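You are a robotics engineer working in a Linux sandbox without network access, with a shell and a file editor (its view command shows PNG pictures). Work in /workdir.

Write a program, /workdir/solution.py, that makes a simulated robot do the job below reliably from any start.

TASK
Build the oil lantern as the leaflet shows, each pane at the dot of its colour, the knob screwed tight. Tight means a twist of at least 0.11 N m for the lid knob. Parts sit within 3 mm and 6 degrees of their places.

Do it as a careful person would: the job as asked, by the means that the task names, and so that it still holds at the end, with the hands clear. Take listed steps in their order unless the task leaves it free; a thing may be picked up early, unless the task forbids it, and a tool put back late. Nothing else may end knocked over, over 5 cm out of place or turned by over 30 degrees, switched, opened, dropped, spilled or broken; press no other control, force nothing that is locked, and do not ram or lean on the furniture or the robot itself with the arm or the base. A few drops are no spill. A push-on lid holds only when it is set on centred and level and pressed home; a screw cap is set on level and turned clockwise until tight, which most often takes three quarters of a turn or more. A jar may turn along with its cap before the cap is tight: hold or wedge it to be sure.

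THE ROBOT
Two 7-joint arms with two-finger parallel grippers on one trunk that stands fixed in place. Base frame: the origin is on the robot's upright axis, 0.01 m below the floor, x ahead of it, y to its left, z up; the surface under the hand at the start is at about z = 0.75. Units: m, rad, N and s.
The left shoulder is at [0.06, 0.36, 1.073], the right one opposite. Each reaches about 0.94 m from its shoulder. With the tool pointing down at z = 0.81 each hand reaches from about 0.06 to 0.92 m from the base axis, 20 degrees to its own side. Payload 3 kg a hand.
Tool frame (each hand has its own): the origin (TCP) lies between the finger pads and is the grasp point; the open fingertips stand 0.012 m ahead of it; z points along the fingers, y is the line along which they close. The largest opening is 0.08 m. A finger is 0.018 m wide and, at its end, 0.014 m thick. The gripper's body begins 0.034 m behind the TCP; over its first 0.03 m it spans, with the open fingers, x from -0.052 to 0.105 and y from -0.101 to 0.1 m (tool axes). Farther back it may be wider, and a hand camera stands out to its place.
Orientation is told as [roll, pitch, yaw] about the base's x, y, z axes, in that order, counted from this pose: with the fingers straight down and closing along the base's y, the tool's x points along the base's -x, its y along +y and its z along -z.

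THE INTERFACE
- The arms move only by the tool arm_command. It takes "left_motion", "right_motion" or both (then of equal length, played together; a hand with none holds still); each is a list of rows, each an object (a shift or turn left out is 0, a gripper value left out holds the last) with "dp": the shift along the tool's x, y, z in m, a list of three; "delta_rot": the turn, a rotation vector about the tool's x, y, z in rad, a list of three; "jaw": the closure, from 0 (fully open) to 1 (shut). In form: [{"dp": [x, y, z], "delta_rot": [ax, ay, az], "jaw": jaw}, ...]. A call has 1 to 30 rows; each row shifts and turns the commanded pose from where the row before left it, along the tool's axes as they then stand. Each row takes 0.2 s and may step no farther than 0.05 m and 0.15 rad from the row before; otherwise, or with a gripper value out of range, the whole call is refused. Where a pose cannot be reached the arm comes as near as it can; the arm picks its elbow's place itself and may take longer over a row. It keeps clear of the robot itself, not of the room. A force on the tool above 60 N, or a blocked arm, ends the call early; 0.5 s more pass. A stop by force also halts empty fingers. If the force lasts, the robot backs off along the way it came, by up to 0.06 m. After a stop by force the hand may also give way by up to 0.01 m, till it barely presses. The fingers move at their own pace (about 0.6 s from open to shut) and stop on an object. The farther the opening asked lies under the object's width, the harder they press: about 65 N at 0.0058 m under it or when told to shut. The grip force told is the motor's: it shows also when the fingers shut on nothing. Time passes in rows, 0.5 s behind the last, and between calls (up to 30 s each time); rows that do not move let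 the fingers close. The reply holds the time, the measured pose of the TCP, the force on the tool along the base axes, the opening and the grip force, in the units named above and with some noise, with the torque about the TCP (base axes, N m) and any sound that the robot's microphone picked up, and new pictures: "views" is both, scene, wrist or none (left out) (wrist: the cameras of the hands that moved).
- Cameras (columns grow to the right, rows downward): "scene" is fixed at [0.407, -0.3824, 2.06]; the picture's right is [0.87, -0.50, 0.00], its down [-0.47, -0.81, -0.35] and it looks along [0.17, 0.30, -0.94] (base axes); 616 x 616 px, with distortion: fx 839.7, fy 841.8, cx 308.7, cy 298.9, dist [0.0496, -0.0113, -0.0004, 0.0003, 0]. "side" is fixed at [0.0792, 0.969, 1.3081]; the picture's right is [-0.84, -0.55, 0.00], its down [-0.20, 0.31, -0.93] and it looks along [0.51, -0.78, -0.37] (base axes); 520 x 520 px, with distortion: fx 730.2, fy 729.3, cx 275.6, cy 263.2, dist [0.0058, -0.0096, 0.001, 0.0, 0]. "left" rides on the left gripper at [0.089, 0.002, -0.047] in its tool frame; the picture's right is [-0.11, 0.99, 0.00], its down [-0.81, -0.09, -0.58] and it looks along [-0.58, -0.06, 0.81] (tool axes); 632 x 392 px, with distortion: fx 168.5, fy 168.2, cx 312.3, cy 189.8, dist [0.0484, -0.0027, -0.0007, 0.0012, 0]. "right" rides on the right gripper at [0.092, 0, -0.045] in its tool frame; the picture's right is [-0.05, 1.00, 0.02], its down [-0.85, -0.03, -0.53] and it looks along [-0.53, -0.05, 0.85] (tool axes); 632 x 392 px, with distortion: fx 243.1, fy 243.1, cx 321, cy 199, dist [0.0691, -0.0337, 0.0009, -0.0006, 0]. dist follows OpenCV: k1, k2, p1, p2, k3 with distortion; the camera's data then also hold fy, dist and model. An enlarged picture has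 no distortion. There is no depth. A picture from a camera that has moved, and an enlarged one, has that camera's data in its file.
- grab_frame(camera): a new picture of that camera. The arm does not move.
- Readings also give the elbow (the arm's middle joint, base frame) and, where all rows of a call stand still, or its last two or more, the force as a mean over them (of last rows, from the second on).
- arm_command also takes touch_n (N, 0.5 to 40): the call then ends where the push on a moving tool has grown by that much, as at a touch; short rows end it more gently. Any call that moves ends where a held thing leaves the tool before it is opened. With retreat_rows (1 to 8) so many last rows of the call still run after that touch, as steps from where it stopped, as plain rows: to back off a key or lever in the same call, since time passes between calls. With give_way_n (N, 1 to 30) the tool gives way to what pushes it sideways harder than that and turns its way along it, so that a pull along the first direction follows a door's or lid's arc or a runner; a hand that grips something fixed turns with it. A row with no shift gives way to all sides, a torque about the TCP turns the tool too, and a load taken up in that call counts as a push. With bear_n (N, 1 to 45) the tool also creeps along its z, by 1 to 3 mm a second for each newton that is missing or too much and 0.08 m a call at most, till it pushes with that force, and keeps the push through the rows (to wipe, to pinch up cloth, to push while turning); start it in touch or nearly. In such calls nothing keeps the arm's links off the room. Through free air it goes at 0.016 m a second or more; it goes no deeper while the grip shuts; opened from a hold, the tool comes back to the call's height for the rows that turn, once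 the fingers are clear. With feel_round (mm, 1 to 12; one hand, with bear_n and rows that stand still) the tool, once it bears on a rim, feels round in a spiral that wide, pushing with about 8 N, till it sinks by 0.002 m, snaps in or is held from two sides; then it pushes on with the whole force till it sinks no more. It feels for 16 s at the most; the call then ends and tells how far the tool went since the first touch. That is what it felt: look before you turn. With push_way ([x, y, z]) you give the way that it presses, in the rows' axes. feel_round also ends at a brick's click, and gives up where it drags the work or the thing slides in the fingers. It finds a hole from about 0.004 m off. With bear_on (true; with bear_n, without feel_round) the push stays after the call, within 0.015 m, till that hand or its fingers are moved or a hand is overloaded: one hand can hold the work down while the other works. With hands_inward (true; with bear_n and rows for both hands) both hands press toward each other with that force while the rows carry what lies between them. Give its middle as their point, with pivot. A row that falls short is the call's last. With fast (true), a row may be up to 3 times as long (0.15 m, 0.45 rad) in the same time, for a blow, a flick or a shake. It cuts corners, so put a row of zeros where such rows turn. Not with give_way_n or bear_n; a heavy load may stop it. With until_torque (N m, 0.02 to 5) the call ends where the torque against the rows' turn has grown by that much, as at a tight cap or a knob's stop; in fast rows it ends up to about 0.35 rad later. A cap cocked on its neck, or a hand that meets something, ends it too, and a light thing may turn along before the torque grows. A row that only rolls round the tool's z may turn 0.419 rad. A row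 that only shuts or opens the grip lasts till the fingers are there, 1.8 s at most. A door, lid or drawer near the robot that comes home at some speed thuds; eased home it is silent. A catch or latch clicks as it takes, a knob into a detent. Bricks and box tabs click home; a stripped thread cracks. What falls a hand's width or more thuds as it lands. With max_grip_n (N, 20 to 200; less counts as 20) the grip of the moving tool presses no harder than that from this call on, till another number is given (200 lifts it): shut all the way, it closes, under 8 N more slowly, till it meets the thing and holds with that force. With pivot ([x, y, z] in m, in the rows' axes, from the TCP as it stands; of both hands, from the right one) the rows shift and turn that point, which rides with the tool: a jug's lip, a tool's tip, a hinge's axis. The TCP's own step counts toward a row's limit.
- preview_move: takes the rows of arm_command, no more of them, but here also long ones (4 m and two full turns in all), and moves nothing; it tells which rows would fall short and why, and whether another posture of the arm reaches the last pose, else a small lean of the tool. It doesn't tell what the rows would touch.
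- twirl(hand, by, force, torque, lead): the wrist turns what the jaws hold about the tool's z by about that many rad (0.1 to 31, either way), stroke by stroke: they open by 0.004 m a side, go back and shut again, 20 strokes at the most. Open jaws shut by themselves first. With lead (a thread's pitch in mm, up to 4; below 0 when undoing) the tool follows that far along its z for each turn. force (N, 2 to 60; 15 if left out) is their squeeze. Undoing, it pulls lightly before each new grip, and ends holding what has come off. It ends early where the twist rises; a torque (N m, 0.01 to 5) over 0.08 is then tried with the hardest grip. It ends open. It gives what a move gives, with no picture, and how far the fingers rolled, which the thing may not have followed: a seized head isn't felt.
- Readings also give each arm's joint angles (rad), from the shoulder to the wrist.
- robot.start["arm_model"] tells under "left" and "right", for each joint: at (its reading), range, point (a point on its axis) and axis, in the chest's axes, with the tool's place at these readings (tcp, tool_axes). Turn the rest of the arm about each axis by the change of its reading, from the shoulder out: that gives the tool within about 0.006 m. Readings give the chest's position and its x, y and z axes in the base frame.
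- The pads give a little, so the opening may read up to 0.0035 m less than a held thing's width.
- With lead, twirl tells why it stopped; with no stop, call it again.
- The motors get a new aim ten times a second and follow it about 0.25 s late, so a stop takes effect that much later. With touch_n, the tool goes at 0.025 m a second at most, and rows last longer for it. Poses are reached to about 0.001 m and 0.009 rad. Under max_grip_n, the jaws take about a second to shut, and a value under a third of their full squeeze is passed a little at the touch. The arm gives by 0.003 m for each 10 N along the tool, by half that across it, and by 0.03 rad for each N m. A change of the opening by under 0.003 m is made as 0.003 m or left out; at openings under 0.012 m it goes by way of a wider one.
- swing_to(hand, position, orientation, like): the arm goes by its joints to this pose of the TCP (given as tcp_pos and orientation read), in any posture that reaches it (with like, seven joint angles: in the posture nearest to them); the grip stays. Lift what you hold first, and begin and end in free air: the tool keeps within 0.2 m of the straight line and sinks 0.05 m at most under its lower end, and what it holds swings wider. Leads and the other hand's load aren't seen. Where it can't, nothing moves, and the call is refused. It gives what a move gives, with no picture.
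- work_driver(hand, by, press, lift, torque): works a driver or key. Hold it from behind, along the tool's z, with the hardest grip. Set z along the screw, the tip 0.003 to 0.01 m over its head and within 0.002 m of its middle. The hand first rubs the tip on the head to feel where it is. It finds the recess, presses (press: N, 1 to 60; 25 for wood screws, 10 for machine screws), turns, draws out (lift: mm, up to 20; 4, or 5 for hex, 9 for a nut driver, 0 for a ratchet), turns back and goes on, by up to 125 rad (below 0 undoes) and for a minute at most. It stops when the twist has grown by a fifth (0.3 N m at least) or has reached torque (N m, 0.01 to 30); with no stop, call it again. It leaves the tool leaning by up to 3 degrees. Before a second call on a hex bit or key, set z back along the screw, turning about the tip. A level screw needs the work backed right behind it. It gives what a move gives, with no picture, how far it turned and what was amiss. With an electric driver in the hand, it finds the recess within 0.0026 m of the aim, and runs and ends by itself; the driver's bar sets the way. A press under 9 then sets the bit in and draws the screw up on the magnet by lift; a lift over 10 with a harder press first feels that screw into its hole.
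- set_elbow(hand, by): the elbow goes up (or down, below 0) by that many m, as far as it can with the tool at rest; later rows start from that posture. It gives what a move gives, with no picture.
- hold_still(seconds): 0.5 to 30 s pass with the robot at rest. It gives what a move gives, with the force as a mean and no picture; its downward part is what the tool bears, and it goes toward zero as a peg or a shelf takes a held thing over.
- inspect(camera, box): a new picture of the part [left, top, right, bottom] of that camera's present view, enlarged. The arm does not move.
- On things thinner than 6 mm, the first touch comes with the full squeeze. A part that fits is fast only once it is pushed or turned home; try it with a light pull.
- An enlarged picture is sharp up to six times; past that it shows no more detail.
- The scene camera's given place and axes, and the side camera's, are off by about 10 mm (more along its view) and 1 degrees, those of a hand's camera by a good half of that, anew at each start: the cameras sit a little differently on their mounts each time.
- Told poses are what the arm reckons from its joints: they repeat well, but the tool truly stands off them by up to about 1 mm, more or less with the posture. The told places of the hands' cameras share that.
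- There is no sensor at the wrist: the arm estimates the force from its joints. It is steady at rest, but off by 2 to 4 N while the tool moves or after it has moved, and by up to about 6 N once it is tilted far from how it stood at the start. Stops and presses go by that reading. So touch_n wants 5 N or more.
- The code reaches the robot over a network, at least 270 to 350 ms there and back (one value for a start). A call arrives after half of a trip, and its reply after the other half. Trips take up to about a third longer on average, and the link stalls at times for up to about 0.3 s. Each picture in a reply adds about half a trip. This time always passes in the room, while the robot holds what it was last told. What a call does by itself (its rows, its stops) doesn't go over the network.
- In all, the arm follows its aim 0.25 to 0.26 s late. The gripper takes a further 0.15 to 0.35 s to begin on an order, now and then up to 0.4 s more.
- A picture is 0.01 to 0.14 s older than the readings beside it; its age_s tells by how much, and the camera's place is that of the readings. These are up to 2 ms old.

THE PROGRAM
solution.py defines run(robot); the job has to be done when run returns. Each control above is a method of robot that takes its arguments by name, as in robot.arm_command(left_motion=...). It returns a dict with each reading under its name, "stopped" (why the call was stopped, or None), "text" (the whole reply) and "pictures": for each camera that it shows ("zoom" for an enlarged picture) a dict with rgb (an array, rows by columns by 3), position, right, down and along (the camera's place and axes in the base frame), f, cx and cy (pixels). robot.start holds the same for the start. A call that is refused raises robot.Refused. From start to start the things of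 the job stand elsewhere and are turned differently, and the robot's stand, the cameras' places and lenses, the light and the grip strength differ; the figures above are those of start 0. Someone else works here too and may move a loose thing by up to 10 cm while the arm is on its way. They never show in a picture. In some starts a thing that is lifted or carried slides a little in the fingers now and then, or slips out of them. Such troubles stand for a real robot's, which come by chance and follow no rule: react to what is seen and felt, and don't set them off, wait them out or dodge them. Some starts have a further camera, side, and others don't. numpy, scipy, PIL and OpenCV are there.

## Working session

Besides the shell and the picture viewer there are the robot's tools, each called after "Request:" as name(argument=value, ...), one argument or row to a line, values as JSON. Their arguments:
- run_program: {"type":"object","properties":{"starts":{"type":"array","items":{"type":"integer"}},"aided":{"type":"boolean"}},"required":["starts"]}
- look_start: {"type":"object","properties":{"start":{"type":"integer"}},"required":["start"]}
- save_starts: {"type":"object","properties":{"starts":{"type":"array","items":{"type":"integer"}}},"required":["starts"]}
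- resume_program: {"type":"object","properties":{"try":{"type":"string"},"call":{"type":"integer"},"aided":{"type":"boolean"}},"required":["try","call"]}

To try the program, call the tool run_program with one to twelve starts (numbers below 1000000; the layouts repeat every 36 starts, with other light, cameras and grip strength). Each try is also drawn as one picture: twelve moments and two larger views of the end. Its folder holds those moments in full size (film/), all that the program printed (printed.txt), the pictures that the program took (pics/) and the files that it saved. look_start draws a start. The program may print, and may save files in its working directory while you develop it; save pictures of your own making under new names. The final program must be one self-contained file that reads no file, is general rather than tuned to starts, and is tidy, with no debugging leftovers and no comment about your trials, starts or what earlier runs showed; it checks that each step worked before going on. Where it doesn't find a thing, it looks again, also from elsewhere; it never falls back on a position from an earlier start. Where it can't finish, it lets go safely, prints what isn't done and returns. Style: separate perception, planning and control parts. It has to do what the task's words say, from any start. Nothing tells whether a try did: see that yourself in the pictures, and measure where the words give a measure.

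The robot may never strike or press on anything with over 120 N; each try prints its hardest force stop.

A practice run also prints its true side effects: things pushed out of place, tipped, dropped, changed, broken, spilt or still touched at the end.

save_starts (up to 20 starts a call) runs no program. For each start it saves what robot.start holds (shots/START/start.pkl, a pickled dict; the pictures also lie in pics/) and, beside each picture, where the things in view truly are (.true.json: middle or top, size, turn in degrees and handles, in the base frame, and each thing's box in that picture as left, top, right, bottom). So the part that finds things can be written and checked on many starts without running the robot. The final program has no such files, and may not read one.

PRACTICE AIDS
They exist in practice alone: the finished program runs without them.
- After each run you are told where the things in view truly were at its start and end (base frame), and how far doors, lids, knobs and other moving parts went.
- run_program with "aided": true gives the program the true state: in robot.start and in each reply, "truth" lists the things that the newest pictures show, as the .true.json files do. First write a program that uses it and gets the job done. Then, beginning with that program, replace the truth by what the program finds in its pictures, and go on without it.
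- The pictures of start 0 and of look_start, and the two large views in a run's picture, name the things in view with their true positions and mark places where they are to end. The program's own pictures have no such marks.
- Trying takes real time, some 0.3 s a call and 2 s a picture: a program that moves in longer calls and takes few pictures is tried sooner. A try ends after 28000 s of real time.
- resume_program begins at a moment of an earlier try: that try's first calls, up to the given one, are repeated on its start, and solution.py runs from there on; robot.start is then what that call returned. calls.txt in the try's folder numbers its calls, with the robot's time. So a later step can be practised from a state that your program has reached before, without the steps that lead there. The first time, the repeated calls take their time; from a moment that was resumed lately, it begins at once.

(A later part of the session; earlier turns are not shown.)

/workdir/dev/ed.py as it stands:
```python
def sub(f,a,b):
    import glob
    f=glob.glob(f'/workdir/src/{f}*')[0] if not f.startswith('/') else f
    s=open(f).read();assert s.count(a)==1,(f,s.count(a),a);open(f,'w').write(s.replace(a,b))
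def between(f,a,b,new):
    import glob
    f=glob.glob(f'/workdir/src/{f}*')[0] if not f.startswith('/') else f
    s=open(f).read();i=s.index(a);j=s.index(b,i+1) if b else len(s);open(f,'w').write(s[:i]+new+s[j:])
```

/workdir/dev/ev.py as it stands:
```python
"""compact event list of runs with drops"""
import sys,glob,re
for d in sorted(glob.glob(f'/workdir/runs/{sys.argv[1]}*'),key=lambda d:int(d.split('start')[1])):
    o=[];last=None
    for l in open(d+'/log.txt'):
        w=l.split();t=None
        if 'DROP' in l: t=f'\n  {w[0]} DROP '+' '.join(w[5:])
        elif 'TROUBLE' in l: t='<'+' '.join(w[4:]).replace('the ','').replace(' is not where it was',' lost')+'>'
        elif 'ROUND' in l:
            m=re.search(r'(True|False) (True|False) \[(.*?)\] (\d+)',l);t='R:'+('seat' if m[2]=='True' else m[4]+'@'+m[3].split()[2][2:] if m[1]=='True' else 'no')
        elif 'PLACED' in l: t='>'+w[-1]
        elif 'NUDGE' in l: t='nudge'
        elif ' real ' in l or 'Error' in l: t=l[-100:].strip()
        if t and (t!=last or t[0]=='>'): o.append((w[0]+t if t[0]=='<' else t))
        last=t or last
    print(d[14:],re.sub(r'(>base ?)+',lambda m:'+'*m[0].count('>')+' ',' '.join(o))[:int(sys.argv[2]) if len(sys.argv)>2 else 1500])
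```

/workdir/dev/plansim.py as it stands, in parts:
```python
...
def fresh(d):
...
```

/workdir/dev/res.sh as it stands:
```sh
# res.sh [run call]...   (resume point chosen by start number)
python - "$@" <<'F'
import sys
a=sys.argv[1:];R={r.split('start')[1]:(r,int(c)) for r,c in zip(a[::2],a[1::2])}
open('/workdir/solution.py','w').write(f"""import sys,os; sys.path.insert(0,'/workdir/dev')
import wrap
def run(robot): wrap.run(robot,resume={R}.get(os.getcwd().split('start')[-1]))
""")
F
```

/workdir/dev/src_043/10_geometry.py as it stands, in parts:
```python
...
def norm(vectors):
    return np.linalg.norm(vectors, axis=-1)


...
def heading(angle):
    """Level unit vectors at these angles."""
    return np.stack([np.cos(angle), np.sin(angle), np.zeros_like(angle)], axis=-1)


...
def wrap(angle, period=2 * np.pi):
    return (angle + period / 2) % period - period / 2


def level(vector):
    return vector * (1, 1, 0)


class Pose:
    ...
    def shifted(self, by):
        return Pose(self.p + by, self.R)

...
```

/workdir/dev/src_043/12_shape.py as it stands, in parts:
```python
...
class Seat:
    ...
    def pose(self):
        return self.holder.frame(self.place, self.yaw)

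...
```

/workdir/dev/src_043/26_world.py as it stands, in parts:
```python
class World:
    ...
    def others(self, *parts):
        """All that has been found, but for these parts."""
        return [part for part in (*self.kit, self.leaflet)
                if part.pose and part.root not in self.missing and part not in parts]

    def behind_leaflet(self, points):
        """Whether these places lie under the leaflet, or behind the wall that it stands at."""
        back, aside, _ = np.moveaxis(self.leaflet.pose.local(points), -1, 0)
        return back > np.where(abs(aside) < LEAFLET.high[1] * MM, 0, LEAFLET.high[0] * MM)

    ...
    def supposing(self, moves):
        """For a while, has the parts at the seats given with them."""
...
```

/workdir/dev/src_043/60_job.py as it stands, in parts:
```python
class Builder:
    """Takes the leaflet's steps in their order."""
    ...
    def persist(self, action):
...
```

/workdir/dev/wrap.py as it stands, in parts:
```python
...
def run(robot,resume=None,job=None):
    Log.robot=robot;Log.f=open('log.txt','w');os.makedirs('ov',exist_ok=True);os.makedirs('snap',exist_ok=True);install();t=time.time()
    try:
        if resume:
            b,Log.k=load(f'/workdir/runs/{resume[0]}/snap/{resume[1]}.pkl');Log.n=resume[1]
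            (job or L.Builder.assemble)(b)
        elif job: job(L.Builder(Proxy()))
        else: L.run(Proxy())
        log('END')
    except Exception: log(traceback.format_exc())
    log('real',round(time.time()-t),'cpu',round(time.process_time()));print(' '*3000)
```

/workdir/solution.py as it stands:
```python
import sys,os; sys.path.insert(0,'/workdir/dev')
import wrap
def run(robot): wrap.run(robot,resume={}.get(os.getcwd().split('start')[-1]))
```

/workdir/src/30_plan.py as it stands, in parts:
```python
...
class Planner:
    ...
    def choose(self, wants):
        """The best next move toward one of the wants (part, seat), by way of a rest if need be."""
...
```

View /tmp/a.png

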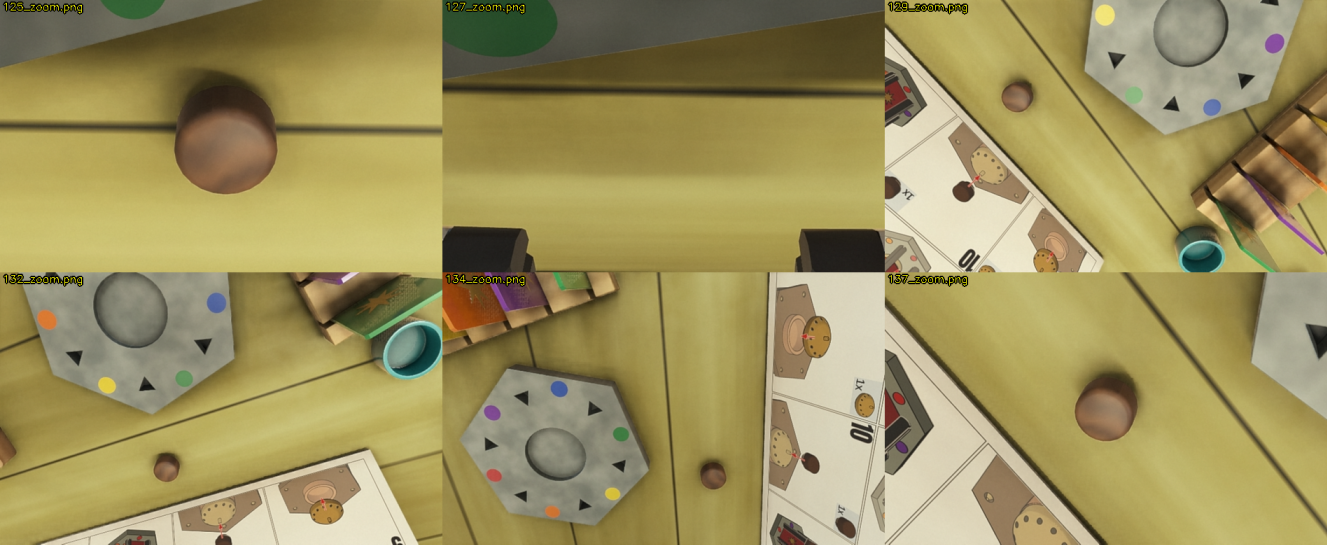

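```bash
cd /workdir/dev && cat plansim.py; python - <<'E'
from ed import *
sub('/workdir/dev/wrap.py','''            (job or L.Builder.assemble)(b)''','''            if b.steps and not b.world.dish.seat: b.persist(b.make_room)
            (job or L.Builder.assemble)(b)''')
E
bash res.sh 044_start113 100; grep -h "ROUND" ../runs/044*/log.txt ../runs/033*/log.txt ../runs/03[01]*/log.txt | cut -c1-70
```

```text
from lib import *
import wrap as W
def fresh(d):
    F=sorted(glob.glob(d+'/snap/*'),key=lambda f:int(f.split('/')[-1][:-4]))
    for f in F:
        o,_=W.load(f)
        if o.steps: break
    else: return None
    b=Builder.__new__(Builder);w=b.world=World();b.planner=Planner(w);w.resize(o.world.base.scale);w.missing=[];w.table=o.world.table;w.leaflet.pose=o.world.leaflet.pose;w.clutter=o.world.clutter
    for p,q in zip(w.kit,o.world.kit): p.pose,p.name=q.pose,q.name
    w.dots=o.world.dots
    if isinstance(w.dots,list): w.dots=np.array([cv2.cvtColor(np.uint8([[[HUES[n]//2,255,255]]]),cv2.COLOR_HSV2RGB)[0,0] for n in w.dots],float)
    b.lay_out_steps();b.o=[]
    def bring(wants):
        p=b.planner.choose(wants);tl=tool_tilt(p.part.pose@p.grip)/DEG
        b.o.append(f"{p.part.name[:3]}:{p.hand[0].upper()}{p.cost:.0f}"+(f'/{tl:.0f}' if tl>9 else '')+('e' if p.pinch.edgewise else '*' if p.pinch.cost else '')+('>'+p.seat.holder.name[-4:] if p.seat.holder.root is not w.base else ''))
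        p.part.pose=p.seat.pose;p.part.seat=p.seat if p.seat.holder.shape else None
    b.bring=bring
    return b
if __name__=='__main__':
  for d in sorted(sum((glob.glob(f'/workdir/runs/{a}') for a in sys.argv[1:]),[])):
    b=fresh(d);t=time.time()
    if not b: continue
    try:
      b.make_room()
      while b.undone() and len(b.o)<30: b.advance()
    except Trouble as e: b.o.append(str(e))
    print(d[14:],*[x for x in b.o if len(x)>6 or x[-1]>'2'],round(time.time()-t))
184   423 ROUND candle True False [0.431 0.065 0.742] 0 [0.74, 0.33, 0
113   306 ROUND knob True False [0.804 0.015 0.737] 55 [0.66, 0.53, 0.
631  1288 ROUND knob True False [0.805 0.02  0.737] 51 [0.31, 0.35, 0.
114   289 ROUND dish True False [0.624 0.456 0.742] 0 [0.72, 0.33, 0.2
112   284 ROUND dish True False [ 0.779 -0.283  0.743] 0 [0.81, 0.4, 0
604  1125 ROUND base True False [0.722 0.05  0.751] 1 [0.67, 0.1, 0.09
377   720 ROUND post True False [0.694 0.05  0.747] 90 [0.09, 0.48, 0.
437   867 ROUND purple pane False False [ 0.787 -0.198  0.867] 0 [0.12
797  1391 ROUND blue pane True True [ 0.831 -0.2    0.736] 4 [0.31, 0.
160   352 ROUND candle False False [0.586 0.069 0.885] 0 [0.24, 0.13, 
385   680 ROUND post False False [ 0.598 -0.012  0.877] 0 [0.21, 0.11,
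605  1019 ROUND post True False [0.514 0.05  0.743] 91 [0.37, 0.29, 0.
647  1111 ROUND post False False [0.53  0.139 0.888] 1 [0.14, 0.23, 0.
173   360 ROUND candle True False [0.798 0.022 0.741] 0 [0.82, 0.07, 0
240   489 ROUND post True False [ 0.844 -0.195  0.749] 91 [0.35, 0.21,
320   655 ROUND post False False [ 0.702 -0.054  0.892] 0 [0.05, 0.12,
339   700 ROUND post True False [ 0.77  -0.103  0.748] 90 [0.38, 0.01,
433   902 ROUND red pane False False [ 0.65  -0.202  0.87 ] 0 [0.32, 0
508  1008 ROUND red pane False False [0.654 0.009 0.742] 90 [0.38, 0.3
571  1130 ROUND green pane True False [ 0.668 -0.186  0.759] 91 [0.19,
135   303 ROUND cup True False [0.746 0.143 0.757] 0 [0.34, 0.32, 0.33
232   479 ROUND post True False [0.687 0.158 0.766] 91 [0.36, 0.06, 0.
301   638 ROUND post True False [0.687 0.158 0.767] 91 [0.0, 0.18, 0.3
467  1117 ROUND purple pane False False [0.691 0.083 0.882] 0 [0.0, 0.
746  1518 ROUND orange pane True True [ 0.707 -0.091  0.746] 2 [0.36, 
855  1773 ROUND base True False [0.707 0.106 0.741] 0 [0.55, 0.1, 0.08
219   453 ROUND post True False [0.688 0.017 0.757] 91 [0.24, 0.11, 0.
297   622 ROUND post True False [ 0.642 -0.021  0.773] 89 [0.29, 0.21,
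157   336 ROUND candle True False [0.554 0.209 0.743] 0 [0.95, 0.49, 0
235   483 ROUND post False False [0.689 0.21  0.887] 0 [0.24, 0.11, 0.
262   534 ROUND post False False [0.676 0.198 0.752] 90 [0.3, 0.23, 0.
346   702 ROUND post False False [0.689 0.168 0.895] 0 [0.29, 0.28, 0.
675  1220 ROUND orange pane True False [ 0.636 -0.006  0.745] 91 [0.73
750  1379 ROUND green pane True False [ 0.636 -0.006  0.745] 91 [0.74,
112   256 ROUND knob True False [ 0.672 -0.001  0.743] 2 [0.0, 0.0, 0.
142   345 ROUND knob True False [ 0.49  -0.001  0.728] 2 [0.85, 0.0, 0
284   612 ROUND post False False [0.665 0.021 0.873] 0 [0.07, 0.11, 0.
302   668 ROUND post True False [0.523 0.07  0.739] 90 [0.41, 0.36, 0.
378   824 ROUND post False False [0.672 0.073 0.883] 1 [0.15, 0.16, 0.
714  1389 ROUND red pane True False [ 0.605 -0.042  0.75 ] 106 [0.08, 
759  1474 ROUND orange pane False False [ 0.666 -0.147  0.87 ] 0 [0.24
780  1508 ROUND orange pane True False [ 0.606 -0.042  0.747] 102 [0.4
841  1622 ROUND blue pane True False [ 0.864 -0.136  0.73 ] 89 [0.79, 
258   580 ROUND post False False [0.777 0.105 0.913] 7 [0.08, 0.14, 0.
505   965 ROUND post False False [0.704 0.105 0.891] 0 [0.32, 0.09, 0.
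816  1432 ROUND red pane False False [ 0.713 -0.1    0.877] 0 [0.0, 0.
873  1514 ROUND red pane True False [ 0.344 -0.351  0.744] 90 [0.56, 0
941  1653 ROUND green pane True False [ 0.596 -0.076  0.752] 81 [0.22,
139   308 ROUND cup False False [ 0.716 -0.005  0.877] 0 [0.45, 0.39, 
372   638 ROUND post False False [0.679 0.089 0.879] 0 [0.09, 0.09, 0.
671  1072 ROUND post False False [0.687 0.147 0.878] 0 [0.1, 0.08, 0.1
966  1493 ROUND orange pane True False [ 0.554 -0.044  0.754] 90 [0.07
983  1536 ROUND yellow pane True False [ 0.554 -0.044  0.754] 90 [0.05
1047  1658 ROUND red pane True False [ 0.793 -0.131  0.735] 89 [0.79, 
525  1023 ROUND base True False [0.72  0.05  0.749] 0 [0.77, 0.03, 0.0
559  1111 ROUND bowl True False [0.513 0.113 0.749] 1 [0.78, 0.33, 0.3
592  1171 ROUND bowl False False [0.721 0.05  0.845] 0 [0.21, 0.09, 0.
611  1129 ROUND knob True True [ 0.721 -0.179  0.881] 0 [0.77] 0s
902  1588 ROUND lid True True [ 0.721 -0.179  0.853] 0 [0.49] 0s
132   292 ROUND cup True False [0.489 0.16  0.743] 0 [0.83, 0.37, 0.44
876  1571 ROUND lid True True [0.694 0.079 0.852] 0 [0.47] 0s
135   302 ROUND dish True False [ 0.764 -0.405  0.728] 1 [0.78, 0.34, 
517   967 ROUND blue pane True True [ 0.693 -0.002  0.745] 1 [0.76] 0s
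781  1406 ROUND lid True False [ 0.667 -0.044  0.839] 0 [0.4, 0.26, 0.
938  1674 ROUND lid True True [ 0.668 -0.04   0.84 ] 0 [0.67] 0s
```

Request:
resume_program(
  try="044_start113",
  call=100,
)

```text
start 113: the program ran to its end; ended at 1511 s after 721 calls; force stops 0; side effects: none; picture: runs/045_start113/film.png
truly, at the start (base frame, m): grooved post middle [0.619, -0.127, 0.793], turned 141.0 degrees; grooved post middle [0.615, -0.178, 0.793], turned -93.0 degrees; grooved post middle [0.668, -0.131, 0.793], turned 31.0 degrees; grooved post middle [0.664, -0.181, 0.793], turned -108.0 degrees; grooved post middle [0.717, -0.134, 0.793], turned 27.0 degrees; grooved post middle [0.713, -0.185, 0.793], turned -62.0 degrees; red pane middle [0.54, 0.189, 0.777], turned 103.0 degrees; orange pane middle [0.642, 0.213, 0.777], turned 103.0 degrees; yellow pane middle [0.608, 0.205, 0.777], turned -77.0 degrees; green pane middle [0.711, 0.23, 0.777], turned 103.0 degrees; blue pane middle [0.574, 0.197, 0.777], turned -77.0 degrees; purple pane middle [0.677, 0.221, 0.777], turned 103.0 degrees; drip dish middle [0.801, -0.293, 0.739], turned 56.0 degrees; candle cup middle [0.762, 0.258, 0.743], turned 166.0 degrees; votive candle middle [0.707, 0.375, 0.748], turned 167.0 degrees; lantern crown middle [0.558, -0.302, 0.736], turned 128.0 degrees
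truly, at the end (base frame, m): grooved post middle [0.701, 0.106, 0.79], turned 164.0 degrees; grooved post middle [0.715, 0.047, 0.79], turned -16.0 degrees; grooved post middle [0.613, 0.022, 0.79], turned 104.0 degrees; grooved post middle [0.642, 0.123, 0.79], turned -16.0 degrees; grooved post middle [0.598, 0.081, 0.79], turned 164.0 degrees; grooved post middle [0.671, 0.005, 0.79], turned -76.0 degrees; red pane middle [0.606, 0.052, 0.789], turned 104.0 degrees; orange pane middle [0.642, 0.014, 0.789], turned 164.0 degrees; yellow pane middle [0.693, 0.026, 0.789], turned -136.0 degrees; green pane middle [0.707, 0.077, 0.789], turned 104.0 degrees; blue pane middle [0.671, 0.115, 0.789], turned -16.0 degrees; purple pane middle [0.62, 0.101, 0.789], turned 44.0 degrees; drip dish middle [0.657, 0.064, 0.75], turned -140.0 degrees; candle cup middle [0.656, 0.063, 0.758], turned -60.0 degrees; votive candle middle [0.656, 0.064, 0.767], turned -134.0 degrees; lantern crown middle [0.656, 0.063, 0.837], turned 164.0 degrees
```

```bash
cd /workdir && python dev/ev.py 045 900; grep -n "knob" runs/045_start113/log.txt | cut -c1-170 | head -30; cat runs/045_start113/printed.txt | head -c 200
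```

```text
045_start113 R:0@731 >table + >dish >cup +++++++++++++ >crown >bowl >lid 821  1510 real 1855 cpu 72
3:113   285   #44 side knob 0.90 d[0.3 0.3 0. ] r[ 0.8 -0.4  0. ]  9.1s
4:113   285   #45 side knob 0.90 d[0.3 0.3 0. ] r[ 0.8 -0.4  0. ]  9.1s
5:113   285   #46 side knob 0.90 d[0.3 0.3 0. ] r[ 0.8 -0.4  0. ]  9.1s
6:113   285 ROUND knob True False [0.803 0.025 0.731] 0 [0.84, 0.28, 0.52, 0.21, 0.33, 0.35, 0.26, 0.27, 0.26, 0.23, 0.31, 0.16, 0.9, 0.45] 9s
7:113   285 PLAN knob left cost 2.8 w22.8 tilt 15 roll 1.5 at [0.803 0.025 0.731] -> table 0.2s
8:115   300   #47 see knob 0.84 d[-0.6 -0.1 -0.2] r[ 0.  0. -0.]  0.1s
10:117   306   #48 see knob 0.80 d[-0.2  0.  -0.3] r[-0.  0. -0.]  0.1s
13:122   314    shut knob 22.1
15:126   323   #49 held knob 0.63 d[ 0.   0.1 -0.3] r[ 0. -0. -0.]  0.2s
17:128   329   #50 held knob 0.63 d[-0.  0. -0.] r[0. 0. 0.]  0.2s
22:136   339   #51 see knob 0.84 d[ 0.8  1.1 -0.2] r[-0.  0. -0.]  0.1s
23:136   339 PLACED knob [ 0.8  1.1 -0.2] table
445:646  1228 PLAN knob left cost 0.1 w22.8 tilt 0 roll -0.1 at [ 0.421 -0.169  0.731] -> lid 0.1s
447:649  1236   #236 see knob 0.90 d[ 0.2 -0.3 -0.1] r[-0.  0.  0.]  0.1s
449:651  1242   #237 see knob 0.90 d[0.  0.4 0.1] r[-0.  0. -0.]  0.1s
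452:654  1247    shut knob 22.0
455:659  1253   #240 held knob 0.78 d[-0.6  0.  -0.4] r[0.  0.1 0. ]  0.2s
459:663  1257   #243 held knob 0.83 d[-0.2 -0.1  0. ] r[ 0.  0. -0.]  0.2s
466:673  1286   #245 see knob 0.83 d[-0.3 -1.5  0.2] r[ 0. -0. -0.]  0.0s
467:673  1286 PLACED knob [-0.3 -1.5  0.2] lid
472:678  1293   #249 see knob 0.86 d[-0.1  1.1  0.3] r[-0.  0. -0.]  0.1s
474:680  1298    shut knob 22.5
478:688  1312   #251 see knob 0.87 d[-0.3 -0.3 -0.6] r[-0.1  0.1 -0. ]  0.1s
480:691  1316    shut knob 22.4
484:699  1330   #253 see knob 0.88 d[-0.  -0.1 -0.6] r[-0.1  0.1 -0. ]  0.1s
486:702  1335    shut knob 22.0
490:710  1348   #255 see knob 0.87 d[ 0.   0.1 -0.5] r[-0.1  0.1  0. ]  0.1s
492:712  1352    shut knob 22.1
496:720  1366   #257 see knob 0.88 d[-0.1 -0.1 -0.5] r[-0.1  0.1 -0. ]  0.1s
498:724  1372    shut knob 22.3
                                                                                                                                                                                                        
```

```bash
cd /workdir/dev && cat > movesim.py <<'E'
from plansim import *
rng=np.random.default_rng(int(sys.argv[1]));N=bad=0
for d in sorted(sum((glob.glob(f'/workdir/runs/{a}') for a in sys.argv[2:]),[])):
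    b=fresh(d)
    if not b: continue
    w=b.world
    moves=[(p,s[k%len(s)]) for st in b.steps for k,(p,s) in enumerate(st.items())]
    for k,(p,s) in enumerate(moves):
        if p.seat: continue
        p0=p.pose
        for _ in range(3 if k<3 else 1):
            for _ in range(50):
                p.pose=p0.shifted(heading(rng.uniform(0,7))*rng.uniform(.05,.1))
                taken=level(np.vstack([o.cloud for o in w.others(p)]))
                if norm(taken-level(p.middle)).min()>p.radius+8*MM and not w.behind_leaflet(p.middle): break
            else: continue
            t=time.time();N+=1
            with w.supposing(moves[:k]):
                try: q=b.planner.choose([(p,s)]);r=f'{q.cost:.0f}' if q.cost>15 else ''
                except NoWay: r='NOWAY';bad+=1
            if r: print(d[14:],p.name,p0.p[:2],p.pose.p[:2],'gap',round((norm(taken-level(p.middle)).min()-p.radius)/MM),min(w.others(p),key=lambda o:norm(level(o.cloud-p.middle)).min()).name,r,round(time.time()-t),flush=True)
        p.pose=p0
print(N,bad)
E
(timeout 560 python movesim.py 0 '044*' > /tmp/m1.txt 2>&1 &) ; timeout 560 python movesim.py 1 '043*' '033*' > /tmp/m2.txt 2>&1; sleep 5; cat /tmp/m1.txt /tmp/m2.txt
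```

```text
044_start114 dish [0.867 0.011] [0.926 0.073] gap 90 leaflet NOWAY 7
044_start114 dish [0.867 0.011] [0.963 0.031] gap 45 leaflet NOWAY 7
044_start114 dish [0.867 0.011] [0.959 0.02 ] gap 35 leaflet NOWAY 7
044_start124 candle [0.88  0.169] [0.965 0.176] gap 77 leaflet NOWAY 3
044_start124 candle [0.88  0.169] [0.905 0.09 ] gap 10 leaflet NOWAY 7
104 5
033_start54 knob [0.833 0.011] [ 0.762 -0.042] gap 12 base NOWAY 110
043_start82 knob [0.77  0.079] [0.696 0.118] gap 11 base NOWAY 143
043_start86 dish [ 0.822 -0.095] [ 0.86  -0.007] gap 10 leaflet 16 3
043_start86 candle [0.858 0.112] [0.953 0.106] gap 126 leaflet NOWAY 3
156 3
```

```bash
cd /workdir/dev && bash res.sh && free -m | head -2
```

```text
               total        used        free      shared  buff/cache   available
Mem:            3983         435        3318          13         522        3547
```

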